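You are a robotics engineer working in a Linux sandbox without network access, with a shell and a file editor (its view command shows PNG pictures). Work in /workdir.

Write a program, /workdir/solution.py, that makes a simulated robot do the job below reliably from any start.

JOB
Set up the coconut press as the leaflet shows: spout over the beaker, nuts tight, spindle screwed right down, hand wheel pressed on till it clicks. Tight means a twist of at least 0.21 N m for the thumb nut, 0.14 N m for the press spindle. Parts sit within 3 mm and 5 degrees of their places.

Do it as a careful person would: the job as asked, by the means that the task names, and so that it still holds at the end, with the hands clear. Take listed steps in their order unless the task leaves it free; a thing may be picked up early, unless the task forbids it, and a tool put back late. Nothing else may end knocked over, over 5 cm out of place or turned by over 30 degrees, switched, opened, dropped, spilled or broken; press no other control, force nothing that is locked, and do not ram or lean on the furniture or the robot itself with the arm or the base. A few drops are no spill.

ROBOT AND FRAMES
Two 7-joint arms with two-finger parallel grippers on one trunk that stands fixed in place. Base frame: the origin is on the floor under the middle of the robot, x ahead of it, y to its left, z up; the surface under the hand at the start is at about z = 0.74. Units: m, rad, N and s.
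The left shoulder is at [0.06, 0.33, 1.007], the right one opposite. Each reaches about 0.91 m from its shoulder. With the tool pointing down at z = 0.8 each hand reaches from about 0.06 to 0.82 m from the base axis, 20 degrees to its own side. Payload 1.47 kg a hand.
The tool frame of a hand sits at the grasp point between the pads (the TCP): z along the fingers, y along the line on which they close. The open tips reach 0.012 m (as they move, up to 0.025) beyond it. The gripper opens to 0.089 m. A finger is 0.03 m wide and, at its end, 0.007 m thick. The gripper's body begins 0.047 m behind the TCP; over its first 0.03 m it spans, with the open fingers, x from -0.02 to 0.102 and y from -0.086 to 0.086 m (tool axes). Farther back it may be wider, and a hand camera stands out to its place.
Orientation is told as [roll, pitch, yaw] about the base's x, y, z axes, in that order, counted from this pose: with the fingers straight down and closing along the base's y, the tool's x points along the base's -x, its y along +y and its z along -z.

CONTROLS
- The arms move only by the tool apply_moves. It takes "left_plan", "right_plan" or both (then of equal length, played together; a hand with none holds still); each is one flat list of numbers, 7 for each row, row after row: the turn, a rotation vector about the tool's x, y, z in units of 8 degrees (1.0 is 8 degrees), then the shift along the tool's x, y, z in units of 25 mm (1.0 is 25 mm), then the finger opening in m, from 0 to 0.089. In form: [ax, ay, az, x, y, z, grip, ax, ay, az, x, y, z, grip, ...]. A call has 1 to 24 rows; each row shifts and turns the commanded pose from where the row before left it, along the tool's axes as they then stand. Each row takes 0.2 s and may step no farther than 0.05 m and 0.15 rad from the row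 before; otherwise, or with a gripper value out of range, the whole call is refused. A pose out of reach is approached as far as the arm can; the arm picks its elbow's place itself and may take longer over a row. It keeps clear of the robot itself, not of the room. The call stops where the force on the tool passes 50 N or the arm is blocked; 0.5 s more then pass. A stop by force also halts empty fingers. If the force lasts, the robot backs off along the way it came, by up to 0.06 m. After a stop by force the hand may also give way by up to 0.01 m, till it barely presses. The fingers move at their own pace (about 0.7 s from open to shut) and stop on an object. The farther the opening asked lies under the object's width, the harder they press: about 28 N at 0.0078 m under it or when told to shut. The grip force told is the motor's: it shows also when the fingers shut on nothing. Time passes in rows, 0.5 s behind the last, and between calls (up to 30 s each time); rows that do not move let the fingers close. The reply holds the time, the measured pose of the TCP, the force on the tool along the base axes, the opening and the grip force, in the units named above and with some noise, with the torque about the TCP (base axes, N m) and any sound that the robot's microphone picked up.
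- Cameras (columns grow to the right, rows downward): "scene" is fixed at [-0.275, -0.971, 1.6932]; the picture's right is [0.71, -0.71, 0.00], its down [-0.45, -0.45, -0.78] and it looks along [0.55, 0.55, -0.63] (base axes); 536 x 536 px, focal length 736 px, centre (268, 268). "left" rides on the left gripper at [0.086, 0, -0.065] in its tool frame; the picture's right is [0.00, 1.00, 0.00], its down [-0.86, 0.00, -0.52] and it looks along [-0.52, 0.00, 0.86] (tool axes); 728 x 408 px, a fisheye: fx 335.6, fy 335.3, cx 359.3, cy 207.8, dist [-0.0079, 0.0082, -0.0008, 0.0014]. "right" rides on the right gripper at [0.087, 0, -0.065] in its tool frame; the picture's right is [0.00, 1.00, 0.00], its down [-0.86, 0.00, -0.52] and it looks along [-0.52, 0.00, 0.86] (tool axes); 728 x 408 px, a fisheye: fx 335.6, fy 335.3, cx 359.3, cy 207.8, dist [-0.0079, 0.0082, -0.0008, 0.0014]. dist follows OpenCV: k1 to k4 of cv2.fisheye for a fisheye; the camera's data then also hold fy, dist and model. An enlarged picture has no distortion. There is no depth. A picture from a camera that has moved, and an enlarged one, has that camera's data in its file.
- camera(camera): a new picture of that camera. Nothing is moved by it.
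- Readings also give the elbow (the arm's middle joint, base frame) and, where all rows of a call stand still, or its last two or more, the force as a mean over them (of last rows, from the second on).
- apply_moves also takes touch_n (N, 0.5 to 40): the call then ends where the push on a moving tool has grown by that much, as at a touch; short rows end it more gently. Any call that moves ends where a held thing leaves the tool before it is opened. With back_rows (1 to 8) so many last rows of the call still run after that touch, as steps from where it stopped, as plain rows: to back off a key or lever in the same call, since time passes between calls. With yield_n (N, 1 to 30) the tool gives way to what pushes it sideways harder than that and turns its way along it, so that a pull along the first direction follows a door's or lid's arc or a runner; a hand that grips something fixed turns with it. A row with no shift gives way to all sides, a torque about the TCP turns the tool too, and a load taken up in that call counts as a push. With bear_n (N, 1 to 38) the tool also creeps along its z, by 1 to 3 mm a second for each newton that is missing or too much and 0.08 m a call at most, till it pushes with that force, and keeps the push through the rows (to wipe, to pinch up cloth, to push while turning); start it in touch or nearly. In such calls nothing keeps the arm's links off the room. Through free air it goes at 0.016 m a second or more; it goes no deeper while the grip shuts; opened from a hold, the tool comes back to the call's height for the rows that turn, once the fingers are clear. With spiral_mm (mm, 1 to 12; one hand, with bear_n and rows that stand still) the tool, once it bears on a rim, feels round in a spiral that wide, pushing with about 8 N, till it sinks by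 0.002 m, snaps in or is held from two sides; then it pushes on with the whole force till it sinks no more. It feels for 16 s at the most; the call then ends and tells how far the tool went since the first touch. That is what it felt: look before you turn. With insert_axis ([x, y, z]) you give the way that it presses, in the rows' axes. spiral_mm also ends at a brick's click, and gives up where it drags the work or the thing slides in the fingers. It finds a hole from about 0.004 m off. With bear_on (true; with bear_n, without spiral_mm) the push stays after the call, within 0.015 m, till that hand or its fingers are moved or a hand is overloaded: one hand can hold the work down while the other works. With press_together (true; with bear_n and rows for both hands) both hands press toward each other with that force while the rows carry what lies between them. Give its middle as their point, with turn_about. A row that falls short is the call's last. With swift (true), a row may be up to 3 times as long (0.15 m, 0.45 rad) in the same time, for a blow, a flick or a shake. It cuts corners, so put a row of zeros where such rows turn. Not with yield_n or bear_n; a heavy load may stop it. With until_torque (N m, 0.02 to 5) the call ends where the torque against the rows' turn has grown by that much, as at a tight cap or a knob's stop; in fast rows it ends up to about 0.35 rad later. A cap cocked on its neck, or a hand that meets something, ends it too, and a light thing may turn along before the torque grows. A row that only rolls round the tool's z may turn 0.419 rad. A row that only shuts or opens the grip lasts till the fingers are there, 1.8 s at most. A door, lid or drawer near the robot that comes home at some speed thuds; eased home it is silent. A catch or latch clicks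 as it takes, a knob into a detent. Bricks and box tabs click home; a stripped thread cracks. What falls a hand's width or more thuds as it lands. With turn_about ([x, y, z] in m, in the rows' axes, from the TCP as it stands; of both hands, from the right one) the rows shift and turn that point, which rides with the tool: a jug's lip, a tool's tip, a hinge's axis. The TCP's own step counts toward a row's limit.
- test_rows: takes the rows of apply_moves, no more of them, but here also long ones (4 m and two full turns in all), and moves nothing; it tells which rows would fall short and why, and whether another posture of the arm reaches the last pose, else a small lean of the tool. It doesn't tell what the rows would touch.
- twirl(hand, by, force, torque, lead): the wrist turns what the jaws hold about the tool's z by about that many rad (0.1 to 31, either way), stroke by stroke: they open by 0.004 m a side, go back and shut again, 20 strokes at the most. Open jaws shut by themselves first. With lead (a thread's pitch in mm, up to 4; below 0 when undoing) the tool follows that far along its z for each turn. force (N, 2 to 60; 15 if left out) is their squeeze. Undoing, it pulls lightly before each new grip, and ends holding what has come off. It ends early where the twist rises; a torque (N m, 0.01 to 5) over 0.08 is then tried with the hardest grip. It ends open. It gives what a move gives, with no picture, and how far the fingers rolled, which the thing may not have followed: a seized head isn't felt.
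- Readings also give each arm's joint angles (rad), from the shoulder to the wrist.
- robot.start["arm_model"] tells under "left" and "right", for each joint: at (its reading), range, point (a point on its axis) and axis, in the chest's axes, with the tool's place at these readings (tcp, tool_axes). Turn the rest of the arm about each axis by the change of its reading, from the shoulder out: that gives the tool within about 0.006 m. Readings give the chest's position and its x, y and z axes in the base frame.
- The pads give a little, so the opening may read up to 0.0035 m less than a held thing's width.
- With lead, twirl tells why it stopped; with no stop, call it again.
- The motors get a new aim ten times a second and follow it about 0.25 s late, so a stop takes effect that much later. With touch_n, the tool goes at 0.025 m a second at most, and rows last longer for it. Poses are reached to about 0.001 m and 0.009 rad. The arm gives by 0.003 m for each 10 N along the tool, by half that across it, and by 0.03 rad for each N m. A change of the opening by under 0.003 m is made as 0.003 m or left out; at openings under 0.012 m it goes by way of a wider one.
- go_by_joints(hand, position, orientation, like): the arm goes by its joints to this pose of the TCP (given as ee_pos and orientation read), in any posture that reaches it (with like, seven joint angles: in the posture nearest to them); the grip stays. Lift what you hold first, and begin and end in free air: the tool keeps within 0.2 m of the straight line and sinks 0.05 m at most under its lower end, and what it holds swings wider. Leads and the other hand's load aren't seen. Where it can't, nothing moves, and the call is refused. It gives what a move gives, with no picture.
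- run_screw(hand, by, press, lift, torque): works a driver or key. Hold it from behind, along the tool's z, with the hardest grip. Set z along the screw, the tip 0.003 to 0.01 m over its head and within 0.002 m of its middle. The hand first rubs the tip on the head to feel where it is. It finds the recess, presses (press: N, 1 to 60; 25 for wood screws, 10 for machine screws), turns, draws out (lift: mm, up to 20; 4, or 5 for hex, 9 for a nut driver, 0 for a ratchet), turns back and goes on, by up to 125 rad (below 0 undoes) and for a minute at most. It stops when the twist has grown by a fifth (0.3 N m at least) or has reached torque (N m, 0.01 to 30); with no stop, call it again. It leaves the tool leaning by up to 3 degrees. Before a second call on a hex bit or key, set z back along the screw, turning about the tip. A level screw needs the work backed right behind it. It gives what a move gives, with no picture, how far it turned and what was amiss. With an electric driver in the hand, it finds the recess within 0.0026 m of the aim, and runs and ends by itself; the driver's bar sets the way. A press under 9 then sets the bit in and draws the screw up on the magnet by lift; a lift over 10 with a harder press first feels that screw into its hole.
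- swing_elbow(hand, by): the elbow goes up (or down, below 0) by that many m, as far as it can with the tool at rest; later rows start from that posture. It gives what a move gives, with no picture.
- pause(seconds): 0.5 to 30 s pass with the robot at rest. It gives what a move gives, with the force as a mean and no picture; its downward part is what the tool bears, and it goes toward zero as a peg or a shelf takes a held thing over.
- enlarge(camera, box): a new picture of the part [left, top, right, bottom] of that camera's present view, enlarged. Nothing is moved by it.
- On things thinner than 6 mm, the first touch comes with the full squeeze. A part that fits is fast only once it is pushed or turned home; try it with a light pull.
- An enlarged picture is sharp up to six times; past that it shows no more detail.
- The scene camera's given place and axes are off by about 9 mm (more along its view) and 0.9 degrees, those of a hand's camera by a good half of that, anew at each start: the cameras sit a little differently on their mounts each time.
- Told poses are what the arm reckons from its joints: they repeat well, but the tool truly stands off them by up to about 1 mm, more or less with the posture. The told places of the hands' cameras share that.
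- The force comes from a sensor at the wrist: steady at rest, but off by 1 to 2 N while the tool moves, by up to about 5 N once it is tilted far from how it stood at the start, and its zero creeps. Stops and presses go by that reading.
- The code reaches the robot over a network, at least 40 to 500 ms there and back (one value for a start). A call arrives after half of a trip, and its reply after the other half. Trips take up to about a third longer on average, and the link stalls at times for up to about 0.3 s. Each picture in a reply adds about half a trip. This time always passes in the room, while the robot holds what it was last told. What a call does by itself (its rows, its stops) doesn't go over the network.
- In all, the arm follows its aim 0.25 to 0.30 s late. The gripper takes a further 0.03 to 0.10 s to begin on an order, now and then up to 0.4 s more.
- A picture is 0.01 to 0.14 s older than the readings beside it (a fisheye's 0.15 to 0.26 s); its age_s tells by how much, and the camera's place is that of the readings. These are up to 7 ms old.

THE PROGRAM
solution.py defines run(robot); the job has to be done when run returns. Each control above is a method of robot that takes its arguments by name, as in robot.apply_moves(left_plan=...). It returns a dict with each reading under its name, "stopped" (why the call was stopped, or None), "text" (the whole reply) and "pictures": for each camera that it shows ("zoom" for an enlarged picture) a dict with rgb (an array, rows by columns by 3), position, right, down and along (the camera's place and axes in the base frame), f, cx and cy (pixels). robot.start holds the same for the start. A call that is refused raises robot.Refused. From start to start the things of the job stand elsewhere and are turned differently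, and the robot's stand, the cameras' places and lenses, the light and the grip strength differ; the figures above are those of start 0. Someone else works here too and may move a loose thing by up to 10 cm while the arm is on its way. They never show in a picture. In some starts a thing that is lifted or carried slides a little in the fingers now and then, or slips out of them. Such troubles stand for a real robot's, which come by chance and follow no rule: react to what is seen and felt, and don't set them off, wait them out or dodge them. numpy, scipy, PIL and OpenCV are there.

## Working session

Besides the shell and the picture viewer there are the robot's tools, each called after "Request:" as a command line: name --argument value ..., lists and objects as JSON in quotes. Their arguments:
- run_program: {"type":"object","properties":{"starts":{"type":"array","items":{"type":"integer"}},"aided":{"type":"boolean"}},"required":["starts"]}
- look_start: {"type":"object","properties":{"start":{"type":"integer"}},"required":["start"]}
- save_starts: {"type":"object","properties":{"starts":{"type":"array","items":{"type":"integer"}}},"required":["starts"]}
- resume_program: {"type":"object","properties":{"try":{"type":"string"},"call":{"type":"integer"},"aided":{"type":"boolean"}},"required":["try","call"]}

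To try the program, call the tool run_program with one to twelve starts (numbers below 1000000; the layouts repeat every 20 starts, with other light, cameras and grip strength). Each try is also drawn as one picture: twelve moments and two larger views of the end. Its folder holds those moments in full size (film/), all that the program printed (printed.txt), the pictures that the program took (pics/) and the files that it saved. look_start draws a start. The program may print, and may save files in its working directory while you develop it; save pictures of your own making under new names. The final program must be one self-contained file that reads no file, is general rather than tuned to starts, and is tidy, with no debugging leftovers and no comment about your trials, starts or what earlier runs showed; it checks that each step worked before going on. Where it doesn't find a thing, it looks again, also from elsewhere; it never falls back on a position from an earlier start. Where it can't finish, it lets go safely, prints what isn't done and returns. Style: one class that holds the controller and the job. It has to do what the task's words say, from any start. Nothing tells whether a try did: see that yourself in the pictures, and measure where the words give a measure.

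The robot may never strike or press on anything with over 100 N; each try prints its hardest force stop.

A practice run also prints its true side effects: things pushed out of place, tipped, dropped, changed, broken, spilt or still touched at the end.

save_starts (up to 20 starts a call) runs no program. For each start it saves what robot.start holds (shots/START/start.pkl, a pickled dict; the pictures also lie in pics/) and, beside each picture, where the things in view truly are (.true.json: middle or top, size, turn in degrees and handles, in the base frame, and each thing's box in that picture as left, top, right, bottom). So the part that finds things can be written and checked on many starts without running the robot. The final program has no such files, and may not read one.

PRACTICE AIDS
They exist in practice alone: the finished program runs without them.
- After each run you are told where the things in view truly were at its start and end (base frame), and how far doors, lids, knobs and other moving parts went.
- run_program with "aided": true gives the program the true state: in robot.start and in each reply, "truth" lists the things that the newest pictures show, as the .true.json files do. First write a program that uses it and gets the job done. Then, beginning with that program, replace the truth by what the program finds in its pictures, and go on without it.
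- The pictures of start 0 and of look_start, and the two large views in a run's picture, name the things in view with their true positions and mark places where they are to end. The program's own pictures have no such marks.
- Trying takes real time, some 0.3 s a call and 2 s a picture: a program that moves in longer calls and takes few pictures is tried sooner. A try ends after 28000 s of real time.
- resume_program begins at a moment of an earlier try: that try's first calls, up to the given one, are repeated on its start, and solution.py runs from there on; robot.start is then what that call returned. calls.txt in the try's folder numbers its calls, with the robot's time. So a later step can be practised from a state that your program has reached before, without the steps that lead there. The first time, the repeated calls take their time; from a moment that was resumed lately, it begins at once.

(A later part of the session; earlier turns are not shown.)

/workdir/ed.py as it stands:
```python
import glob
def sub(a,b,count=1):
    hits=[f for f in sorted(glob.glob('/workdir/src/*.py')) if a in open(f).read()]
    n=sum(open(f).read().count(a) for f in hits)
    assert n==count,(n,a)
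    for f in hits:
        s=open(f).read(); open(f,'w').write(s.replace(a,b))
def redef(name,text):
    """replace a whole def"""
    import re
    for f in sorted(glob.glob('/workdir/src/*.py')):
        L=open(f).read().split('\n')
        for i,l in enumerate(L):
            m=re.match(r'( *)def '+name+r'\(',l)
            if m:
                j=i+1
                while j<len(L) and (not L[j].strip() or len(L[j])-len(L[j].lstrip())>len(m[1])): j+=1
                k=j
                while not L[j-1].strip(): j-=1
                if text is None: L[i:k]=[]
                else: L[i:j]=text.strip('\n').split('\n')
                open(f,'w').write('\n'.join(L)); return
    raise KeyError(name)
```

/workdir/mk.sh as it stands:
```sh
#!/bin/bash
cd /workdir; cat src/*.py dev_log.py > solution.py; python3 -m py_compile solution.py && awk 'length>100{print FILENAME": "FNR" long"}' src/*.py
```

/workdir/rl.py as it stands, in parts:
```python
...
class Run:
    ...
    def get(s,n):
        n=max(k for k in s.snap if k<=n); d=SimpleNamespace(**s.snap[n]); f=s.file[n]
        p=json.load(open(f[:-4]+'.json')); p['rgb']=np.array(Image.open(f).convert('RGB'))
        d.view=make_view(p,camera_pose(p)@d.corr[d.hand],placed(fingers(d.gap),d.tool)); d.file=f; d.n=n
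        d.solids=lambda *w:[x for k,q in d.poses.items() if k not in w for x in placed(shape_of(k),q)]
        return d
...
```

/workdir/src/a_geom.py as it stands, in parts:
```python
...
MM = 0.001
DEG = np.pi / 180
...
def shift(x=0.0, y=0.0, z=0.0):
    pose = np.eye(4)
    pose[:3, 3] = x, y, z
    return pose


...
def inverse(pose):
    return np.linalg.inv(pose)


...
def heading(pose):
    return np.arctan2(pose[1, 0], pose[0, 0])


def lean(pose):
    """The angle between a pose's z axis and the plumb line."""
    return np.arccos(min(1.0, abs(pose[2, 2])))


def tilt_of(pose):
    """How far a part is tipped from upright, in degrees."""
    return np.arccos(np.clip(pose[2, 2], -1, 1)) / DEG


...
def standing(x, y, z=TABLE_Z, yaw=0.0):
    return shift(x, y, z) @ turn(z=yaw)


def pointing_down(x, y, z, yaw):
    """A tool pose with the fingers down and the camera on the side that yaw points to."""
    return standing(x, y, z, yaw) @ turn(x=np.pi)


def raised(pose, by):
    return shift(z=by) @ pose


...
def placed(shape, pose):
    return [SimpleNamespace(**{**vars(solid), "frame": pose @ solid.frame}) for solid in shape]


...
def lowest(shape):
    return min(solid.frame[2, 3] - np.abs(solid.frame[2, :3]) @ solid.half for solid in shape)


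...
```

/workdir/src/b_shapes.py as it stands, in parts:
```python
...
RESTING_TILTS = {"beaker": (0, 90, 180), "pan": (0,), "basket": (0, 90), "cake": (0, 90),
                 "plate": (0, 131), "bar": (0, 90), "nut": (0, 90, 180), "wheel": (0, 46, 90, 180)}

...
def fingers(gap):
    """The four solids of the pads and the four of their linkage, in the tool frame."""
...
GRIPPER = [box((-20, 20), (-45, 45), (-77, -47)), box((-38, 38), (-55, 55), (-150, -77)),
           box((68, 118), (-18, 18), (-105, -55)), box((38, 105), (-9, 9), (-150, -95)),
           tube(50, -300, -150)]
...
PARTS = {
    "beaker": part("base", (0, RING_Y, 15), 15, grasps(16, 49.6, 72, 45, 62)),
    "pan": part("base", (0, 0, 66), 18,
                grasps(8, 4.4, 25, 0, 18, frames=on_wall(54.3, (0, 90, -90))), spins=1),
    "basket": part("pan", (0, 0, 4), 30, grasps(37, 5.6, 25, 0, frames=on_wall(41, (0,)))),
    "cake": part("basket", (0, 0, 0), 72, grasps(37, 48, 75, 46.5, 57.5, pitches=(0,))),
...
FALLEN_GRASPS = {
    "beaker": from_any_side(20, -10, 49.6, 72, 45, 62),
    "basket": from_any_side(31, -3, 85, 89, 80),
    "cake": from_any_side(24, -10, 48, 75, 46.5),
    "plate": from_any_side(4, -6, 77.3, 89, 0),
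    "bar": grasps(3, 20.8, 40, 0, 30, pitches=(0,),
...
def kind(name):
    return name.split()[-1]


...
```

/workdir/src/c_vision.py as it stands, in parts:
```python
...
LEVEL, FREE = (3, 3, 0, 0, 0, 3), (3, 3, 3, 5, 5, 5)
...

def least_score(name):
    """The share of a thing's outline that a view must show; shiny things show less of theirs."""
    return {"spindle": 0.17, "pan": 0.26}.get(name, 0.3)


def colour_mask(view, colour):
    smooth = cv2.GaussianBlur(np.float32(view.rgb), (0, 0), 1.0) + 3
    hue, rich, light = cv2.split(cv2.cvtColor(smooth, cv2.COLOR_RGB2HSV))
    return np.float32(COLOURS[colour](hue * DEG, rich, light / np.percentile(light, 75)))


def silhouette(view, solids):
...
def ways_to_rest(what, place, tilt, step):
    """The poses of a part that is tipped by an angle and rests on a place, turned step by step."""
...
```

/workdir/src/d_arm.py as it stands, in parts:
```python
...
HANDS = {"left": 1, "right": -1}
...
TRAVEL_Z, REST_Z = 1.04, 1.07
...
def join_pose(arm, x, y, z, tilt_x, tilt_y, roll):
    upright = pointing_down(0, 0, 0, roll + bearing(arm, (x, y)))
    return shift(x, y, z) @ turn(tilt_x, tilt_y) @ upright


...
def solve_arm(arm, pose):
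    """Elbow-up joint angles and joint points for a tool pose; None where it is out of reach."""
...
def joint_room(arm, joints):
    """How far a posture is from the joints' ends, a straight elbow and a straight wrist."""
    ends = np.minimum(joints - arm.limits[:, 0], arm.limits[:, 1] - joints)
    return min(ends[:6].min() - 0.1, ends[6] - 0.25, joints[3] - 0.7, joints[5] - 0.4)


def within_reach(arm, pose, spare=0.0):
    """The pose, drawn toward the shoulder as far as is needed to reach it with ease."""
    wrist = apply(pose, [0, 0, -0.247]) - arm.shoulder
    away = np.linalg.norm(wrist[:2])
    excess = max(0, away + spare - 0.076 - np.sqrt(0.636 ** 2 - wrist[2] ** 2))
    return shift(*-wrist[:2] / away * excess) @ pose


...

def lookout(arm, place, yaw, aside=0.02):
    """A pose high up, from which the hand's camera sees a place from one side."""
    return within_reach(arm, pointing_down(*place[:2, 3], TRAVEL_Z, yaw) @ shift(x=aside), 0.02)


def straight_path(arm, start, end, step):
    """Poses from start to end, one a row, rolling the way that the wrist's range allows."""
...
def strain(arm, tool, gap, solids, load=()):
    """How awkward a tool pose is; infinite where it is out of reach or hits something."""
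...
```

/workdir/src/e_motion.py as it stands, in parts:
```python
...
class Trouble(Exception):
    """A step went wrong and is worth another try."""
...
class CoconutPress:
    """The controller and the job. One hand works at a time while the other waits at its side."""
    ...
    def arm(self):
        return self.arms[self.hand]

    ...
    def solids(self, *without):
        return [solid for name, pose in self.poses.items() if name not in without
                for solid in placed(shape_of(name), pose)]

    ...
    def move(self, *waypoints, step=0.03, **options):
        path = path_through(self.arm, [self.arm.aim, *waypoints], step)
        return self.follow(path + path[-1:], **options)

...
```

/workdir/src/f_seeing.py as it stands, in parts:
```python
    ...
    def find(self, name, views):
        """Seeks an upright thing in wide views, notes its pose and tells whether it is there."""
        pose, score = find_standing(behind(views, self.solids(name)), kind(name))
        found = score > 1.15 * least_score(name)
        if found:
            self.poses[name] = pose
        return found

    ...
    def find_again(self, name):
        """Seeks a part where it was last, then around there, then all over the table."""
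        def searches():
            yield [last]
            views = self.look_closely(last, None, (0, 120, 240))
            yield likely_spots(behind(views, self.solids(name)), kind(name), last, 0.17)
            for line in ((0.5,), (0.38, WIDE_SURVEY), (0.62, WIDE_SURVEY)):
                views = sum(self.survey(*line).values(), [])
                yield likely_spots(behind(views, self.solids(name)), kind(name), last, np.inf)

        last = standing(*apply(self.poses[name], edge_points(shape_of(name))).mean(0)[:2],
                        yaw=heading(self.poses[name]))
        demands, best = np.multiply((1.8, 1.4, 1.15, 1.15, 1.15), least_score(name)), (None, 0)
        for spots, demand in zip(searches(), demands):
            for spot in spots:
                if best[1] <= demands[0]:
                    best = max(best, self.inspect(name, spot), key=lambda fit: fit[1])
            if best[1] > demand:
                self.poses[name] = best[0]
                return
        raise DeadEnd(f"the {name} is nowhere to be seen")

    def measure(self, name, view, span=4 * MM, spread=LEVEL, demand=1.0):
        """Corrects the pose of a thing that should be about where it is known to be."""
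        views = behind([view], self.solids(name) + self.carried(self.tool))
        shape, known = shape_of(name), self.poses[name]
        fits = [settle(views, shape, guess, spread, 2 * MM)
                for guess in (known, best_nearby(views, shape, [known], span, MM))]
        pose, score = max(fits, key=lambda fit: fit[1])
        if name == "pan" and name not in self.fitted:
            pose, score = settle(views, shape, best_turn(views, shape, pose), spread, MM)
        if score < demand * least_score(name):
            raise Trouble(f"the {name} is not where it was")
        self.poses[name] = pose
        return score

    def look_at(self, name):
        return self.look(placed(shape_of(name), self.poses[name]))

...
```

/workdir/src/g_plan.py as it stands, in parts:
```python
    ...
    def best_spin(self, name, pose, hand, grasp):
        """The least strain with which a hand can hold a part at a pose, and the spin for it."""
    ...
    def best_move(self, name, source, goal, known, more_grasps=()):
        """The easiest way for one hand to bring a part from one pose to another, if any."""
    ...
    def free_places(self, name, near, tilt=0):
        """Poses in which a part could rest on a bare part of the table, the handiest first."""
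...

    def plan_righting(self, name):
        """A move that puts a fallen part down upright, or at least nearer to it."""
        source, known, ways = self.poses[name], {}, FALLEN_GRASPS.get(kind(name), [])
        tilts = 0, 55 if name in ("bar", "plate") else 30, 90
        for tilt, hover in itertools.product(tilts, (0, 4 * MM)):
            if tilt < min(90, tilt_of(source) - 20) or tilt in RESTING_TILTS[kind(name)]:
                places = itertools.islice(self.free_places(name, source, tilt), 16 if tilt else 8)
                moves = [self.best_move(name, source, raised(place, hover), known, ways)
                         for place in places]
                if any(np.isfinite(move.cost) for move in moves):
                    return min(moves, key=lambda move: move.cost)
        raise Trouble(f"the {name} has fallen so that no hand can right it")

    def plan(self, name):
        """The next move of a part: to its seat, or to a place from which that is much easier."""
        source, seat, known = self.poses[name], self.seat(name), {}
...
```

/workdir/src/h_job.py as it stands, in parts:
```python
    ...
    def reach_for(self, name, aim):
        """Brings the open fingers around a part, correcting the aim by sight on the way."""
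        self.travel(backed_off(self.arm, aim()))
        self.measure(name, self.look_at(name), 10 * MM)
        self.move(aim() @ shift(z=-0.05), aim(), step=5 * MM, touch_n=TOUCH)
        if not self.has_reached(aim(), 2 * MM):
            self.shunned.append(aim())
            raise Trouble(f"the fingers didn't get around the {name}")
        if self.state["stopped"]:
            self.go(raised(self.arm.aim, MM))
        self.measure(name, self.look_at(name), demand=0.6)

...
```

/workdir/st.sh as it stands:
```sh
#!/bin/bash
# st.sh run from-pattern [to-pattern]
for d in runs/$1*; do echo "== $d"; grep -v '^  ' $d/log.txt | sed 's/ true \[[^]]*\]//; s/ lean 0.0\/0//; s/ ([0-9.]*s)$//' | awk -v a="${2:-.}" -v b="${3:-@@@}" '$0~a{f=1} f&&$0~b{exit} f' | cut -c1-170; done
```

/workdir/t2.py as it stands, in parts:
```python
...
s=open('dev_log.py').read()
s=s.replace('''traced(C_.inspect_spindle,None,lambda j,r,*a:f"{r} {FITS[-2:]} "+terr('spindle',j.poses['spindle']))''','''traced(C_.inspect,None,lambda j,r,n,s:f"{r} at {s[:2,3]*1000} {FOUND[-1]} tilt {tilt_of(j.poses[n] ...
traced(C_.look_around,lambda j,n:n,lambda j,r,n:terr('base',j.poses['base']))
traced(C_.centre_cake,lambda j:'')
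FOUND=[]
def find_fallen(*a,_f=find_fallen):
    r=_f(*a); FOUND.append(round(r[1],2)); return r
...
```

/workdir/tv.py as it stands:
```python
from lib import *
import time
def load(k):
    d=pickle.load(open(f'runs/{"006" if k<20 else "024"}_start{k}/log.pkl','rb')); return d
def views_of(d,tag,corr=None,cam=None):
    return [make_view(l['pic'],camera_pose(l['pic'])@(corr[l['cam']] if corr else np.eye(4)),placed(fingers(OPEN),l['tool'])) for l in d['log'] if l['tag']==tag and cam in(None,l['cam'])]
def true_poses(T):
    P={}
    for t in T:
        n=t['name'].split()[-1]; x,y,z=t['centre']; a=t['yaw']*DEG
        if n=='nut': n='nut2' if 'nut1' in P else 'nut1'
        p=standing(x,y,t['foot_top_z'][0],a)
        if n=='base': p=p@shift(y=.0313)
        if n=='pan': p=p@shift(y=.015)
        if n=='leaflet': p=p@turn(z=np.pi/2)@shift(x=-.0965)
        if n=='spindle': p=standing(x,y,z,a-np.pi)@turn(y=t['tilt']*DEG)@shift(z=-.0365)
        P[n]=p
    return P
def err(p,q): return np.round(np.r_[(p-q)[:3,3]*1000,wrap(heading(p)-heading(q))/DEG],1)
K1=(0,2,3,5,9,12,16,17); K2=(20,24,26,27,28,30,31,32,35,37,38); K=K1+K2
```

```bash
cd /workdir && cat sc.py lib.py tp2.py pv.py; ls runs | tail -30; df -h . | tail -1
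```

```text
import glob,re,numpy as np,collections,sys
S=collections.defaultdict(list)
for f in sorted(glob.glob('runs/02[5-9]*/log.txt')+glob.glob('runs/0[3-9]*/log.txt')):
    last=None; held=None
    for l in open(f):
        m=re.match(r'#(\d+) < (measure|measure_hold) (?:first |second )?(\w+) ([\d.]+) .*err \[([^]]*)\]',l)
        if m:
            e=np.linalg.norm(list(map(float,m[5].split())))
            s=float(m[4]); key=m[2]
            if key=='measure_hold': held=(int(m[1]),m[3])
            elif held and held[0]==int(m[1]): key='parent of '+held[1]
            elif last and last[1]==m[3] and int(m[1])-last[0]<=4:
                key='second'
                if e<6: S[m[3],'ratio'].append((s/last[2],f))
            last=(int(m[1]),m[3],s)
            if e<6: S[m[3],key].append((s,f))
            else: print('BAD',f,l[:90].strip())
        m=re.match(r"#(\d+) < is_seated (?:first |second )?(\w+) True off \[[^]]*\] \['([\d.]+).*err \[([^]]*)\]",l)
        if m and np.linalg.norm(list(map(float,m[4].split())))<6: S[m[2],'seated'].append((float(m[3]),f))
for k in sorted(S):
    v=np.array([a for a,_ in S[k]]); print(f'{k[0]:8}{k[1]:20} n{len(v):4} low',np.round(np.sort(v)[:3],2),f'med {np.median(v):.2f} max {v.max():.2f}')
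import glob,pickle
import os
_p=f'/tmp/all_{os.getpid()}.py'; open(_p,'w').write(''.join(open(_f).read() for _f in sorted(glob.glob('/workdir/src/*.py'))))
exec(compile(open(_p).read(),_p,'exec'))
np.set_printoptions(precision=4,suppress=True,linewidth=160)
def overlay(view,items,size=None,spacing=1.5*MM):
    im=view.rgb.copy()
    for shape,pose in items:
        p,t=visible_outline(view,shape,pose,spacing)
        for u,v in project(view,apply(pose,p)): cv2.circle(im,(int(u*16),int(v*16)),20,(0,255,0),-1,cv2.LINE_AA,4)
    return im if size is None else cv2.resize(im,(size,size*im.shape[0]//im.shape[1]),interpolation=cv2.INTER_AREA)
def sheet(ims,n,name='/workdir/m.png'):
    h=max(i.shape[0] for i in ims); w=max(i.shape[1] for i in ims)
    ims=[np.pad(i,((0,h-i.shape[0]),(0,w-i.shape[1]),(0,0))) for i in ims]
    while len(ims)%n: ims.append(ims[0]*0)
    cv2.imwrite(name,np.vstack([np.hstack(ims[i:i+n]) for i in range(0,len(ims),n)])[:,:,::-1])
from tv import *
import sys
s0=pickle.load(open('shots/1/start.pkl','rb'))
for k in map(int,sys.argv[1:]):
    rng=np.random.default_rng(k)
    d=load(k); T=true_poses(d['truth']); j=CoconutPress(SimpleNamespace(start=s0))
    T['first nut']=T.pop('nut1'); T['second nut']=T.pop('nut2')
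    j.poses={n:p for n,p in T.items() if kind(n) in SHAPES}
    j.table=cv2.convexHull(np.float32([p[:2,3] for p in j.poses.values()]))
    for n,tilt in (('beaker',90),('beaker',180),('basket',90),('cake',90),('plate',131),('bar',90),('first nut',180),('wheel',46),('wheel',180)):
        old=j.poses[n]
        while True:
            w=ways_to_rest(kind(n),standing(*(old[:2,3]+rng.normal(0,.03,2))),tilt,5); p=w[rng.integers(len(w))]
            if clearance(placed(shape_of(n),p),j.solids(n))>.002: break
        j.poses[n]=p; o=f'{k} {n} {tilt} at {np.round(p[:2,3],2)} dir {np.arctan2(p[1,2],p[0,2])/DEG:.0f} clr {clearance(placed(shape_of(n),p),j.solids(n))*1000:.0f}:'
        for it in range(4):
            t=time.time()
            try: r=j.plan(n)
            except Trouble as e: o+=f' FAIL({time.time()-t:.0f}s)'; break
            o+=f" {r.hand[0]} {r.cost:.1f} lean {lean(j.poses[n]@r.take@r.grasp.pose)/DEG:.0f}>{lean(r.goal@r.give@r.grasp.pose)/DEG:.0f} tilt {tilt_of(r.goal):.0f} ({time.time()-t:.0f}s);"
            j.poses[n]=r.goal; j.hand=r.hand
            if tilt_of(r.goal)<60: break
        j.poses[n]=old
        print(o,flush=True)
from rl import *
import sys
# pv.py size cols run:n[:name,name] ...
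ims=[]
for a in sys.argv[3:]:
    a=a.split(':'); d=Run(a[0]).get(int(a[1])); it=[]
    for n in (a[2].split(',') if len(a)>2 else []):
        it.append((shape_of(d.load.name),d.tool@d.load.hold) if n=='load' else (shape_of(n),d.poses[n]))
    ims.append(overlay(d.view,it,int(sys.argv[1]),3*MM))
sheet(ims,int(sys.argv[2]))
029_start14
029_start15
029_start18
029_start19
029_start4
029_start6
029_start7
029_start8
030_start6
031_start12
031_start14
031_start18
031_start22
031_start23
031_start25
031_start29
031_start34
031_start4
031_start6
031_start8
032_start40
032_start42
032_start43
032_start45
032_start46
032_start47
032_start49
032_start50
032_start51
032_start53
/dev/vda        252G  5.5G   76G   7% /
```

```bash
cd /workdir && python3 sc.py 2>&1 | grep -v BAD | cut -c1-100; python3 sc.py | grep BAD | cut -c1-140 | tail -30
```

```text
bar     measure              n  42 low [0.8  0.83 0.83] med 0.86 max 0.90
bar     measure_hold         n  69 low [0.73 0.73 0.75] med 0.83 max 0.90
bar     parent of spindle    n  50 low [0.62 0.7  0.74] med 0.80 max 0.87
bar     parent of wheel      n  48 low [0.67 0.68 0.7 ] med 0.77 max 0.82
bar     ratio                n  40 low [0.97 0.98 0.98] med 1.01 max 1.07
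bar     seated               n  32 low [0.78 0.78 0.78] med 0.82 max 0.85
bar     second               n  40 low [0.81 0.83 0.84] med 0.88 max 0.92
base    parent of bar        n  70 low [0.59 0.6  0.62] med 0.70 max 0.77
base    parent of beaker     n  99 low [0.48 0.49 0.49] med 0.67 max 0.78
base    parent of nut        n 114 low [0.48 0.48 0.48] med 0.58 max 0.72
base    parent of pan        n  98 low [0.48 0.54 0.54] med 0.62 max 0.70
basket  measure              n  55 low [0.71 0.71 0.72] med 0.78 max 0.83
basket  measure_hold         n  96 low [0.67 0.68 0.68] med 0.75 max 0.81
basket  parent of cake       n  94 low [0.66 0.66 0.68] med 0.74 max 0.80
basket  parent of plate      n  68 low [0.64 0.65 0.66] med 0.71 max 0.78
basket  ratio                n  55 low [0.76 0.77 0.83] med 0.91 max 1.00
basket  seated               n  48 low [0.62 0.67 0.68] med 0.75 max 0.86
basket  second               n  55 low [0.54 0.57 0.59] med 0.71 max 0.81
beaker  measure              n  59 low [0.82 0.82 0.83] med 0.88 max 0.90
beaker  measure_hold         n 161 low [0.61 0.62 0.68] med 0.78 max 0.88
beaker  ratio                n  58 low [0.86 0.88 0.89] med 0.97 max 1.04
beaker  seated               n  50 low [0.81 0.84 0.85] med 0.88 max 0.90
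beaker  second               n  58 low [0.76 0.78 0.78] med 0.84 max 0.90
cake    measure              n  65 low [0.16 0.45 0.48] med 0.69 max 0.78
cake    measure_hold         n  88 low [0.37 0.48 0.5 ] med 0.62 max 0.70
cake    ratio                n  55 low [0.61 0.65 0.68] med 0.79 max 0.94
cake    seated               n  36 low [0.16 0.17 0.53] med 0.77 max 0.80
cake    second               n  55 low [0.35 0.4  0.41] med 0.53 max 0.67
nut     measure              n 131 low [0.5  0.56 0.56] med 0.70 max 0.81
nut     measure_hold         n 160 low [0.5  0.51 0.51] med 0.64 max 0.76
nut     ratio                n 130 low [0.8  0.82 0.82] med 1.00 max 1.36
nut     seated               n 116 low [0.56 0.61 0.62] med 0.71 max 0.80
nut     second               n 130 low [0.59 0.6  0.61] med 0.69 max 0.78
pan     measure              n  59 low [0.56 0.57 0.58] med 0.63 max 0.73
pan     measure_hold         n  99 low [0.51 0.51 0.52] med 0.57 max 0.62
pan     parent of basket     n  96 low [0.38 0.39 0.4 ] med 0.53 max 0.66
pan     ratio                n  56 low [0.76 0.77 0.8 ] med 0.92 max 1.11
pan     seated               n  49 low [0.55 0.56 0.57] med 0.62 max 0.69
pan     second               n  56 low [0.48 0.48 0.51] med 0.57 max 0.71
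plate   measure              n  48 low [0.77 0.78 0.79] med 0.86 max 0.90
plate   measure_hold         n  75 low [0.59 0.63 0.65] med 0.74 max 0.81
plate   ratio                n  48 low [0.63 0.68 0.81] med 0.91 max 0.99
plate   seated               n  34 low [0.85 0.85 0.86] med 0.89 max 0.91
plate   second               n  48 low [0.52 0.53 0.69] med 0.79 max 0.85
spindle measure              n  73 low [0.28 0.31 0.32] med 0.43 max 0.69
spindle measure_hold         n  50 low [0.26 0.27 0.27] med 0.33 max 0.40
spindle ratio                n  73 low [0.72 0.75 0.78] med 0.94 max 1.25
spindle seated               n  50 low [0.38 0.38 0.39] med 0.49 max 0.65
spindle second               n  73 low [0.21 0.23 0.28] med 0.42 max 0.62
wheel   measure              n  35 low [0.51 0.52 0.54] med 0.65 max 0.73
wheel   measure_hold         n  50 low [0.35 0.36 0.38] med 0.46 max 0.57
wheel   ratio                n  35 low [0.71 0.73 0.74] med 0.88 max 1.06
wheel   seated               n  23 low [0.45 0.51 0.55] med 0.61 max 0.69
wheel   second               n  35 low [0.39 0.4  0.44] med 0.57 max 0.71
BAD runs/029_start12/log.txt #497 < measure_hold bar 0.34 slid [ 4.5  0.5 -2.3] [-0.   0.2 -0.5] err [-51.2   8.9   2.1
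BAD runs/029_start12/log.txt #503 < measure_hold bar 0.33 slid [ 4.5  0.9 -3.3] [-0.   0.2 -0.7] err [-51.9   8.9   2.7
BAD runs/029_start12/log.txt #558 < measure bar 0.45 err [-11.9  24.2   0.5] lean 0.0/0 true [0.647, -0.363, 0.75] (0.2
BAD runs/029_start12/log.txt #561 < measure bar 0.47 err [-9.5 19.   0.5] lean 0.0/0 true [0.647, -0.363, 0.75] (0.2s)
BAD runs/029_start12/log.txt #568 < measure_hold bar 0.47 slid [ 5.6 -0.   0.5] [ 0. -0.  0.] err [-21.2   3.9   1.1] l
BAD runs/029_start12/log.txt #571 < measure_hold bar 0.47 slid [ 5.6 -0.4  0.7] [ 0. -0.  0.] err [-21.2   4.5   0.4] l
BAD runs/029_start12/log.txt #577 < measure_hold bar 0.45 slid [ 5.6 -0.   0.8] [ 0.  -0.  -0.2] err [-21.2   4.1  -0.2
BAD runs/029_start12/log.txt #583 < measure_hold bar 0.48 slid [ 5.6 -0.   0.4] [ 0.  -0.  -0.1] err [-21.1   4.    0.7
BAD runs/029_start12/log.txt #589 < measure_hold bar 0.48 slid [ 5.6 -0.1  0.5] [ 0.  -0.1 -0.1] err [-21.1   4.3   0.1
BAD runs/029_start12/log.txt #595 < measure_hold bar 0.49 slid [5.6 0.1 0.1] [ 0.  -0.  -0.1] err [-20.7   3.6   0.4] l
BAD runs/029_start12/log.txt #601 < measure_hold bar 0.46 slid [ 5.6 -0.   0.3] [ 0.   0.  -0.1] err [-20.7   4.3  -0.2
BAD runs/029_start12/log.txt #607 < measure_hold bar 0.42 slid [ 5.7 -0.4 -0.2] [ 0.   0.1 -0. ] err [-20.6   4.6   0.6
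BAD runs/029_start12/log.txt #613 < measure_hold bar 0.42 slid [ 5.7 -0.2  0.3] [ 0.   0.1 -0.1] err [-20.7   4.    0.1
BAD runs/029_start12/log.txt #619 < measure_hold bar 0.37 slid [ 5.7 -0.5 -1.2] [0.  0.1 0.2] err [-20.9   3.9   1. ] l
BAD runs/029_start12/log.txt #625 < measure_hold bar 0.45 slid [1.9 0.2 0.1] [ 0.   2.3 -0.1] err [-25.3   4.9  -0.5] l
BAD runs/029_start12/log.txt #630 < measure_hold bar 0.41 slid [1.9 0.2 0.4] [ 0.   2.3 -0.1] err [-25.2   4.9  -0.2] l
BAD runs/029_start12/log.txt #636 < measure_hold bar 0.44 slid [1.9 0.1 0.2] [ 0.   2.2 -0.1] err [-25.5   5.    0.4] l
BAD runs/029_start12/log.txt #642 < measure_hold bar 0.44 slid [1.9 0.1 0.2] [ 0.   2.2 -0.1] err [-25.4   4.6   0.2] l
BAD runs/029_start12/log.txt #648 < measure_hold bar 0.44 slid [1.9 0.  0.2] [ 0.   2.2 -0. ] err [-24.9   5.1  -0.1] l
BAD runs/029_start12/log.txt #654 < measure_hold bar 0.45 slid [ 1.9  0.  -0.1] [ 0.   2.3 -0.1] err [-25.3   5.1   0.4
BAD runs/029_start12/log.txt #660 < measure_hold bar 0.41 slid [ 1.9 -0.1 -0.1] [ 0.   2.3 -0.1] err [-25.2   4.8   0.8
BAD runs/029_start12/log.txt #666 < measure_hold bar 0.43 slid [ 1.9 -0.1 -0.1] [ 0.   2.4 -0.1] err [-24.5   5.5  -0.1
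BAD runs/029_start12/log.txt #672 < measure_hold bar 0.41 slid [ 1.9  0.  -0.3] [ 0.1  2.4 -0.3] err [-25.4   4.7   0.3
BAD runs/029_start8/log.txt #743 < measure second nut 0.34 err [-12.5  15.6  16. ] lean 0.0/0 true [0.511, -0.13, 0.92
BAD runs/029_start8/log.txt #921 < measure second nut 0.44 err [-9.6 15.7 18.3] lean 7.8/0 true [0.511, -0.13, 0.926]
BAD runs/029_start8/log.txt #1087 < measure second nut 0.43 err [-14.3  14.   16. ] lean 0.0/0 true [0.511, -0.13, 0.9
BAD runs/029_start8/log.txt #1270 < measure second nut 0.48 err [-13.8  13.9  16. ] lean 0.0/0 true [0.511, -0.13, 0.9
BAD runs/032_start50/log.txt #355 < measure bar 0.36 err [82.2 -7.9  0.5] lean 0.0/0 true [0.554, -0.353, 0.75] (0.2s)
BAD runs/032_start50/log.txt #363 < measure_hold bar 0.37 slid [ 1.6  0.6 -0.8] [ 0.  -0.   0.1] err [ 79.8 -19.5   2.
BAD runs/032_start50/log.txt #366 < measure_hold bar 0.37 slid [ 1.6  1.  -1.4] [ 0.  -0.   0.5] err [ 80.1 -19.6   2.4
```

```bash
cd /workdir && grep -l "fell short" runs/03*/log.txt; for f in $(grep -l "fell short" runs/032*/log.txt); do echo $f; grep -B3 "!! inspect the arm fell short" $f | cut -c1-260 | head -8; done
```

```text
runs/032_start51/log.txt
runs/032_start51/log.txt
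#407 < inspect 0.10 at [192.1 371.2] tilt 131 err [-532.2  446.9    2.5] lean 49.0/180 true [0.713, -0.075, 0.759] (6.4s)
  #408 t930 apply l  p [180.8 354.3 300. ] o [-0.004, 0.003, 0.964] F [-0.3, 0.0, -0.8] M [0.0, -0.04, 0.01] g 88.7 0.0 J [ 1.5 -1.7 -0.3  2.5 -0.4  2.3 -0.9] 
  #409 t936 apply l  p [180.4 244.8 299.8] o [-0.005, -0.002, -2.915] F [-0.8, 0.1, -0.7] M [-0.01, -0.12, 0.02] g 88.7 0.1 J [-0.6 -1.5  0.4  2.6  0.5  2.  -0.2] 
#409 !! inspect the arm fell short of its aim
```

```bash
cd /workdir && cat > t1.py <<'E'
from lib import *
s0=pickle.load(open('shots/1/start.pkl','rb'))
j=CoconutPress(SimpleNamespace(start=s0)); arm=j.arms['left']; print(arm.limits, arm.shoulder)
for z in (.76,.85,.95,1.04,1.07):
    o=[]
    for r in np.arange(.1,.34,.03):
        p=join_pose(arm,arm.shoulder[0]+r,arm.shoulder[1],z,0,0,0); s=solve_arm(arm,p)
        o.append(f'{r:.2f}:'+(f'{joint_room(arm,s[0]):.2f}' if s else 'x'))
    print(z,*o)
import json
P=[]
for f in glob.glob('shots/*/pics/*scene*.true.json'):
    d=json.load(open(f)); d=d if isinstance(d,list) else d.get('things',d)
    P+=[t['centre'][:2] for t in d if 'centre' in t]
P=np.array(P); print(P.min(0),P.max(0), np.hypot(P[:,0]-.06,abs(P[:,1])-.33).min())
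E
python3 t1.py
```

```text
[[-3.0543  3.0543]
 [-2.0246  2.0595]
 [-3.0543  3.0543]
 [-0.0524  3.1591]
 [-3.0543  3.0543]
 [-1.6581  3.1067]
 [-3.0543  3.0543]] [0.0598 0.3301 1.0071]
0.76 0.10:x 0.13:-0.45 0.16:-0.28 0.19:-0.17 0.22:-0.07 0.25:-0.06 0.28:-0.06 0.31:-0.05 0.34:-0.03
0.85 0.10:-0.25 0.13:-0.20 0.16:-0.14 0.19:-0.06 0.22:0.02 0.25:0.11 0.28:0.20 0.31:0.29 0.34:0.32
0.95 0.10:0.09 0.13:0.11 0.16:0.15 0.19:0.19 0.22:0.25 0.25:0.32 0.28:0.39 0.31:0.47 0.34:0.55
1.04 0.10:0.40 0.13:0.41 0.16:0.44 0.19:0.47 0.22:0.52 0.25:0.57 0.28:0.63 0.31:0.70 0.34:0.78
1.07 0.10:0.50 0.13:0.52 0.16:0.54 0.19:0.57 0.22:0.62 0.25:0.67 0.28:0.72 0.31:0.79 0.34:0.86
[ 0.248 -0.57 ] [0.849 0.537] 0.20568179306880813
```

```bash
cd /workdir && cp -r src src_ctx6 && cat > e1.py <<'E'
from ed import *
redef('least_score','''
def least_score(name):
    """The share of a thing's outline that a close view shows at the least, if the pose is right."""
    return {"bar": 0.53, "beaker": 0.45, "basket": 0.42, "plate": 0.4, "nut": 0.34, "pan": 0.26,
            "spindle": 0.17}.get(kind(name), 0.3)


def chance_score(name):
    """The share of a thing's outline that may lie on edges where the thing is not."""
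    return min(0.3, least_score(name))
''')
sub("found = score > 1.15 * least_score(name)","found = score > 1.15 * chance_score(name)")
sub("1.15, 1.15), least_score(name)), (None, 0)","1.15, 1.15), chance_score(name)), (None, 0)")
sub("spread=LEVEL, demand=1.0):","spread=LEVEL, least=None):")
sub("if score < demand * least_score(name):","if score < (least or least_score(name)):")
sub("        self.measure(name, self.look_at(name), 10 * MM)\n","        score = self.measure(name, self.look_at(name), 10 * MM)\n")
sub("self.look_at(name), demand=0.6)","self.look_at(name), least=score / 2)")
sub('"plate": (0, 131), "bar": (0, 90), "nut": (0, 90, 180), "wheel": (0, 46, 90, 180)}','"plate": (0, 131, 180), "bar": (0, 90), "nut": (0, 90, 180),\n                 "wheel": (0, 46, 90, 180)}')
redef('lookout','''
def lookout(arm, place, yaw, aside=0.02):
    """A pose high up and clear of the trunk, from which the camera sees a place from one side."""
    above = pointing_down(max(place[0, 3], 0.29), place[1, 3], TRAVEL_Z, yaw)
    return within_reach(arm, above @ shift(x=aside), 0.02)
''')
redef('plan_righting','''
    def plan_righting(self, name):
        """A move that puts a fallen part down upright, or nearer to it, or with more room."""
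        source, known, ways = self.poses[name], {}, FALLEN_GRASPS.get(kind(name), [])
        resting = RESTING_TILTS[kind(name)]
        tilts = 0, 55 if name in ("bar", "plate") else 30, *resting[1:]
        for tilt, hover in itertools.product(tilts, (0, 4 * MM)):
            if tilt < tilt_of(source) + (20 if tilt in resting else -20):
                places = itertools.islice(self.free_places(name, source, tilt), 16 if tilt else 8)
                moves = [self.best_move(name, source, raised(place, hover), known, ways)
                         for place in places]
                if any(np.isfinite(move.cost) for move in moves):
                    return min(moves, key=lambda move: move.cost)
        raise Trouble(f"the {name} has fallen so that no hand can right it")
''')
E
python3 e1.py && ./mk.sh && ./st.sh 032_start49 "DROP bar" | head -20;  ./st.sh 032_start47 "DROP .* nut" | head -20; ./st.sh 032_start51 "DROP plate" | head -12
```

```text
== runs/032_start49
DROP bar [ 64.  -63.9  -7.1]
#246 !! place test drop
#246 t459/820 > free_hand 
#251 t471/829 > look_around bar
#280 < look_around err [-0.3 -0.7  0. ] yaw -0.5
#280 t510/881 > place bar
#280 t510/881 > find_again bar
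#289 < inspect 0.00 at [438.8  24.5] 
#311 < inspect 0.77 at [456.6  -5.2] tilt 0 err [ 0.8 -0.3 -0.5]
#311 !! plan the bar lies where no hand can take it
#311 !! place the bar lies where no hand can take it
#311 t637/1945 > free_hand 
#315 t678/1981 > look_around bar
#342 < look_around err [-0.3 -0.7  0. ] yaw -0.5
#342 t714/2031 > place bar
#342 t714/2031 > find_again bar
#350 < inspect 0.87 at [456.8  -5.3] tilt 0 err [ 0.4  0.1 -0.5]
#350 !! plan the bar lies where no hand can take it
#350 !! place the bar lies where no hand can take it
== runs/032_start47
DROP second nut [-15.1 -96.1 -40.1]
#378 !! place test drop
#378 t720/1279 > free_hand 
#383 t731/1290 > look_around second nut
#412 < look_around err [-0.5 -0.8  0. ] yaw -0.4
#412 t770/1355 > place second nut
#412 t770/1355 > find_again second nut
#421 < inspect 0.14 at [393.8  41.6] tilt 103 err [76.6 -6.8 20.2] lean 77.2/180
#444 < inspect 0.66 at [329.1  35.7] tilt 180 err [ 1.  -0.5  0. ] lean 0.0/180
#444 !! plan the second nut has fallen so that no hand can right it
#444 !! place the second nut has fallen so that no hand can right it
#444 t854/1566 > free_hand 
#448 t879/1592 > look_around second nut
#475 < look_around err [-0.5 -0.8  0. ] yaw -0.4
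#475 t915/1654 > place second nut
#475 t915/1654 > find_again second nut
#485 < inspect 0.71 at [329.   36.5] tilt 180 err [ 0.2 -0.2  0. ] lean 0.0/180
#485 !! plan the second nut has fallen so that no hand can right it
#485 !! place the second nut has fallen so that no hand can right it
== runs/032_start51
DROP plate [ 76.1 -44.1  37.9]
#281 !! place test drop
#281 t615/1047 > free_hand 
#286 t626/1056 > look_around plate
#315 < look_around err [-0.  -0.3  0. ] yaw 0.5
#315 t663/1119 > place plate
#315 t663/1119 > find_again plate
#324 < inspect 0.10 at [654.3 -47.3] tilt 116 err [-80.7  24.7  18. ] lean 64.2/180
#347 < inspect 0.41 at [714.3 -75.1] tilt 131 err [ 4.7 -3.   2.5] lean 49.0/180
#357 < inspect 0.29 at [580.1 -14.7] tilt 150 err [-133.5   66.2  119.3] lean 30.4/180
#397 < inspect 0.06 at [192.  280.4] tilt 162 err [-512.5  356.3    3.6] lean 17.8/180
```

```bash
cd /workdir && python3 pv.py 400 3 032_start49:350:bar 032_start47:485 032_start51:347 && cat > t2.py <<'E'
from rl import *
import sys
s0=pickle.load(open('shots/1/start.pkl','rb'))
def go(run,n,name,pose=None):
    d=Run(run).get(n); j=CoconutPress(SimpleNamespace(start=s0)); j.poses=dict(d.poses); j.table=d.table; j.fitted=d.fitted
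    if pose is not None: j.poses[name]=pose
    o=f'{run} {name} {(inverse(j.poses["base"])@j.poses[name])[:3,3]*1000}'
    for it in range(5):
        t=time.time()
        try: r=j.plan(name)
        except Trouble as e: o+=f' FAIL({time.time()-t:.0f}s)'; break
        o+=f" {r.hand[0]} {r.cost:.1f} lean {lean(j.poses[name]@r.take@r.grasp.pose)/DEG:.0f}>{lean(r.goal@r.give@r.grasp.pose)/DEG:.0f} tilt {tilt_of(r.goal):.0f} ({time.time()-t:.0f}s);"
        j.poses[name]=r.goal; j.hand=r.hand
        if tilt_of(r.goal)<60: break
    print(o,flush=True); return j
if __name__=='__main__':
    go('032_start49',350,'bar'); go('032_start47',485,'second nut'); go('032_start51',347,'plate',ways_to_rest('plate',standing(.713,-.075),180,5)[0])
E
python3 t2.py
```

```text
032_start49 bar [-88.2808 -88.0205  14.    ] FAIL(15s)
032_start47 second nut [-166.6611  -97.5888   16.    ] l 0.4 lean 30>30 tilt 180 (31s); l 0.4 lean 30>30 tilt 180 (28s); l 0.4 lean 30>30 tilt 180 (21s); l 0.4 lean 30>30 tilt 180 (18s); l 0.4 lean 30>30 tilt 180 (19s);
032_start51 plate [ 60.3261 141.0146  38.    ] r 1.5 lean 0>49 tilt 131 (37s); l 0.5 lean 11>27 tilt 131 (50s); l 0.4 lean 27>27 tilt 131 (33s); l 0.4 lean 27>27 tilt 131 (55s); l 0.4 lean 27>27 tilt 131 (40s);
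```

View /workdir/m.png

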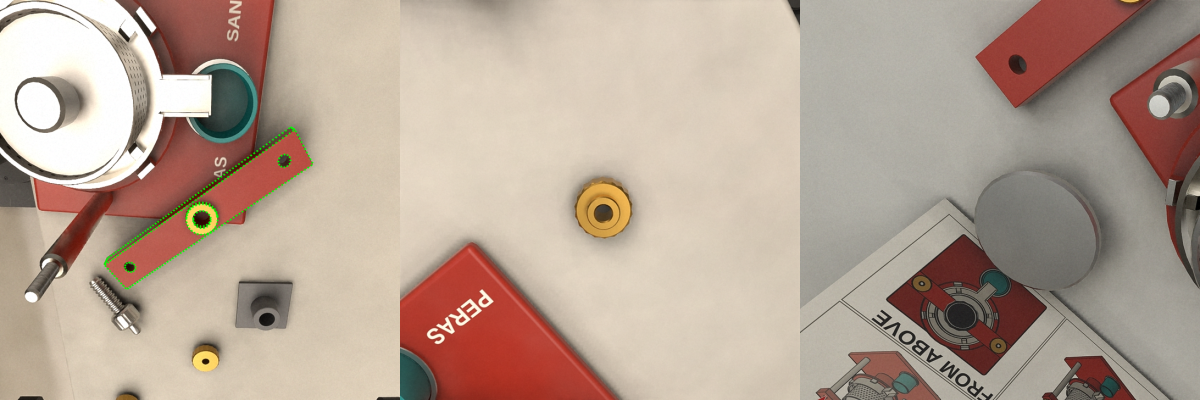

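```bash
cd /workdir && cat > t3.py <<'E'
from t2 import *
d=Run('032_start47').get(485); j=CoconutPress(SimpleNamespace(start=s0)); j.poses=dict(d.poses); j.table=d.table; j.fitted=d.fitted
print({k:np.round(p[:2,3],2) for k,p in j.poses.items()}); print(j.table.reshape(-1,2))
name='second nut'; src=j.poses[name]; print(src)
pl=list(itertools.islice(j.free_places(name,src,90),16)); print([np.round(p[:3,3],3) for p in pl[::4]])
p180=list(itertools.islice(j.free_places(name,src,180),3))
for i,g in enumerate(FALLEN_GRASPS['nut']):
    for h in HANDS:
        a=[j.best_spin(name,s,h,g)[0] for s in [src]+p180]; b=min(j.best_spin(name,raised(p,.004),h,g)[0] for p in pl) if np.isfinite(min(a)) else None
        if b is not None: print(i,(i//3)*30,h,np.round(a,2),round(b,2))
E
python3 t3.py
```

```text
{'base': array([0.49, 0.14]), 'leaflet': array([0.64, 0.18]), 'wheel': array([ 0.44, -0.27]), 'holder': array([ 0.43, -0.16]), 'dish': array([0.31, 0.43]), 'spindle': array([ 0.35, -0.12]), 'beaker': array([0.5 , 0.05]), 'pan': array([0.49, 0.14]), 'basket': array([0.49, 0.14]), 'cake': array([0.49, 0.14]), 'plate': array([0.49, 0.14]), 'bar': array([0.49, 0.14]), 'first nut': array([0.57, 0.15]), 'second nut': array([0.33, 0.04])}
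[[ 0.644   0.176 ]
 [ 0.5028  0.5341]
 [ 0.3067  0.4286]
 [ 0.3037  0.4256]
 [ 0.2849  0.1626]
 [ 0.3038 -0.2453]
 [ 0.3324 -0.2965]
 [ 0.5389 -0.2523]]
[[ 1.     -0.0001 -0.      0.329 ]
 [-0.0001 -1.     -0.      0.0365]
 [ 0.      0.     -1.      0.756 ]
 [ 0.      0.      0.      1.    ]]
[array([0.468, 0.328, 0.754]), array([0.468, 0.308, 0.754]), array([0.477, 0.391, 0.754]), array([0.477, 0.371, 0.754])]
13 120 left [ inf 0.92 0.85 0.8 ] 0.21
13 120 right [1.21  inf  inf  inf] inf
16 150 left [0.4  0.4  0.4  0.38] inf
16 150 right [0.41  inf  inf  inf] inf
18 180 left [0.87 0.82 0.76 0.71] inf
18 180 right [0.66  inf  inf  inf] inf
19 180 left [0.81 0.77 0.71 0.66] inf
19 180 right [0.64  inf  inf  inf] inf
20 180 left [0.92 0.87 0.81 0.76] inf
20 180 right [0.69  inf  inf  inf] inf
23 210 left [0.22 0.21 0.21 0.21] inf
23 210 right [0.34  inf  inf  inf] inf
```

```bash
cd /workdir && cat > t3.py <<'E'
from t2 import *
d=Run('032_start47').get(485); j=CoconutPress(SimpleNamespace(start=s0)); j.poses=dict(d.poses); j.table=d.table; j.fitted=d.fitted
name='second nut'; r=j.plan(name); src=j.poses[name]=r.goal; print(src)
pl=list(itertools.islice(j.free_places(name,src,90),16)); print([np.round(p[:3,3],3) for p in pl[::4]])
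for i,g in enumerate(FALLEN_GRASPS['nut']):
    for h in HANDS:
        a=j.best_spin(name,src,h,g)[0]; b=[j.best_spin(name,raised(p,.004),h,g)[0] for p in pl] if np.isfinite(a) else None
        if b is not None: print(i,(i//3)*30,h,np.round(a,2),np.round(b,2))
g=FALLEN_GRASPS['nut'][13]
for sp in PARTS[name].spins[::2]:
    tool=src@sp@g.pose; pads, body = placed(fingers(g.opening)[:4], tool), placed(fingers(g.opening)[4:] + GRIPPER, tool)
    print(round(heading(sp)/DEG), strain(j.arms['left'],tool,g.opening,j.solids(name)), lowest(pads)-.74, lowest(body)-.74)
E
python3 t3.py
```

```text
[[ 1.     0.     0.     0.297]
 [ 0.    -1.    -0.     0.03 ]
 [ 0.     0.    -1.     0.756]
 [ 0.     0.     0.     1.   ]]
[array([0.468, 0.328, 0.754]), array([0.468, 0.308, 0.754]), array([0.477, 0.391, 0.754]), array([0.477, 0.371, 0.754])]
13 120 right 1.15 [inf inf inf inf inf inf inf inf inf inf inf inf inf inf inf inf]
16 150 left 0.44 [inf inf inf inf inf inf inf inf inf inf inf inf inf inf inf inf]
16 150 right 0.41 [inf inf inf inf inf inf inf inf inf inf inf inf inf inf inf inf]
18 180 left 0.96 [inf inf inf inf inf inf inf inf inf inf inf inf inf inf inf inf]
18 180 right 0.75 [inf inf inf inf inf inf inf inf inf inf inf inf inf inf inf inf]
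19 180 left 0.89 [inf inf inf inf inf inf inf inf inf inf inf inf inf inf inf inf]
19 180 right 0.71 [inf inf inf inf inf inf inf inf inf inf inf inf inf inf inf inf]
20 180 left 1.01 [inf inf inf inf inf inf inf inf inf inf inf inf inf inf inf inf]
20 180 right 0.78 [inf inf inf inf inf inf inf inf inf inf inf inf inf inf inf inf]
23 210 left 0.21 [inf inf inf inf inf inf inf inf inf inf inf inf inf inf inf inf]
23 210 right 0.33 [inf inf inf inf inf inf inf inf inf inf inf inf inf inf inf inf]
0 inf 0.002221402209029666 0.021221402209029683
30 inf 0.002221402209029666 0.021221402209029683
60 inf 0.002221402209029666 0.021221402209029683
90 inf 0.002221402209029666 0.021221402209029683
120 inf 0.002221402209029666 0.021221402209029683
150 1.1935162385236437 0.002221402209029666 0.021221402209029683
180 inf 0.002221402209029666 0.021221402209029683
-150 inf 0.002221402209029666 0.021221402209029683
-120 inf 0.002221402209029666 0.021221402209029683
-90 inf 0.002221402209029666 0.021221402209029683
-60 inf 0.002221402209029666 0.021221402209029683
-30 inf 0.002221402209029666 0.021221402209029683
```

```bash
cd /workdir && cat > e1.py <<'E'
from ed import *
redef('plan_righting','''
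    def plan_righting(self, name):
        """A move that puts a fallen part down upright, or nearer to it, or with more room."""
        source, known, ways = self.poses[name], {}, FALLEN_GRASPS.get(kind(name), [])
        resting = RESTING_TILTS[kind(name)]
        tilts = 0, 55 if name in ("bar", "plate") else 30, *resting[1:]
        for tilt, hover in itertools.product(tilts, (0, 4 * MM)):
            if tilt < tilt_of(source) + (20 if tilt in resting else -20):
                moves = (self.best_move(name, source, raised(place, hover), known, ways)
                         for place in self.free_places(name, source, tilt))
                moves = list(itertools.islice((move for move in moves if move.cost < np.inf), 3))
                if moves:
                    return min(moves, key=lambda move: move.cost)
        raise Trouble(f"the {name} has fallen so that no hand can right it")
''')
E
python3 e1.py; python3 t2.py & python3 tp2.py 0 2; wait
```

```text
0 beaker 90 at [0.28 0.12] dir 20 clr 30: l 1.9 lean 61>30 tilt 0 (7s);
032_start49 bar [-88.2808 -88.0205  14.    ] FAIL(9s)
0 beaker 180 at [0.3  0.12] dir -90 clr 30: l 1.1 lean 30>61 tilt 90 (8s); l 1.2 lean 61>30 tilt 0 (5s);
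032_start47 second nut [-166.6611  -97.5888   16.    ] r 1.7 lean 60>30 tilt 90 (13s); r 2.3 lean 30>60 tilt 0 (6s);
0 basket 90 at [0.55 0.36] dir -80 clr 30: l 0.7 lean 60>30 tilt 0 (8s);
0 cake 90 at [0.34 0.4 ] dir -65 clr 9: l 1.3 lean 61>30 tilt 0 (6s);
0 plate 131 at [ 0.29 -0.37] dir -80 clr 21: r 1.7 lean 43>38 tilt 55 (2s);
0 bar 90 at [ 0.58 -0.47] dir -35 clr 30: r 0.6 lean 0>35 tilt 55 (1s);
032_start51 plate [ 60.3261 141.0146  38.    ] r 1.5 lean 30>19 tilt 131 (13s); l 0.5 lean 16>27 tilt 131 (9s); r 1.6 lean 49>35 tilt 55 (7s);
0 first nut 180 at [ 0.35 -0.41] dir -90 clr 26: r 0.5 lean 30>30 tilt 180 (9s); r 2.0 lean 60>30 tilt 90 (9s); r 1.0 lean 30>61 tilt 30 (12s);
0 wheel 46 at [ 0.44 -0.58] dir -10 clr 30: r 0.6 lean 24>30 tilt 0 (11s);
0 wheel 180 at [ 0.44 -0.61] dir -90 clr 30: r 0.6 lean 30>61 tilt 90 (5s); r 0.9 lean 61>30 tilt 0 (7s);
2 beaker 90 at [0.33 0.2 ] dir 55 clr 30: l 1.6 lean 61>30 tilt 0 (6s);
2 beaker 180 at [0.26 0.29] dir -90 clr 5: l 2.2 lean 30>61 tilt 90 (6s); r 2.8 lean 33>60 tilt 0 (6s);
2 basket 90 at [0.55 0.45] dir -160 clr 30: l 1.2 lean 30>64 tilt 30 (7s);
2 cake 90 at [0.33 0.46] dir -155 clr 6: l 1.3 lean 30>61 tilt 30 (4s);
2 plate 131 at [ 0.32 -0.31] dir 105 clr 30: r 1.0 lean 43>35 tilt 55 (3s);
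2 bar 90 at [ 0.57 -0.11] dir 140 clr 4: r 2.3 lean 0>35 tilt 55 (2s);
2 first nut 180 at [ 0.23 -0.15] dir -90 clr 30: l 1.9 lean 60>30 tilt 90 (24s); l 2.1 lean 60>30 tilt 0 (8s);
2 wheel 46 at [ 0.47 -0.43] dir -0 clr 30: r 0.6 lean 31>30 tilt 0 (10s);
2 wheel 180 at [ 0.43 -0.32] dir -90 clr 28: r 0.6 lean 30>61 tilt 90 (6s); r 0.6 lean 61>30 tilt 0 (6s);
```

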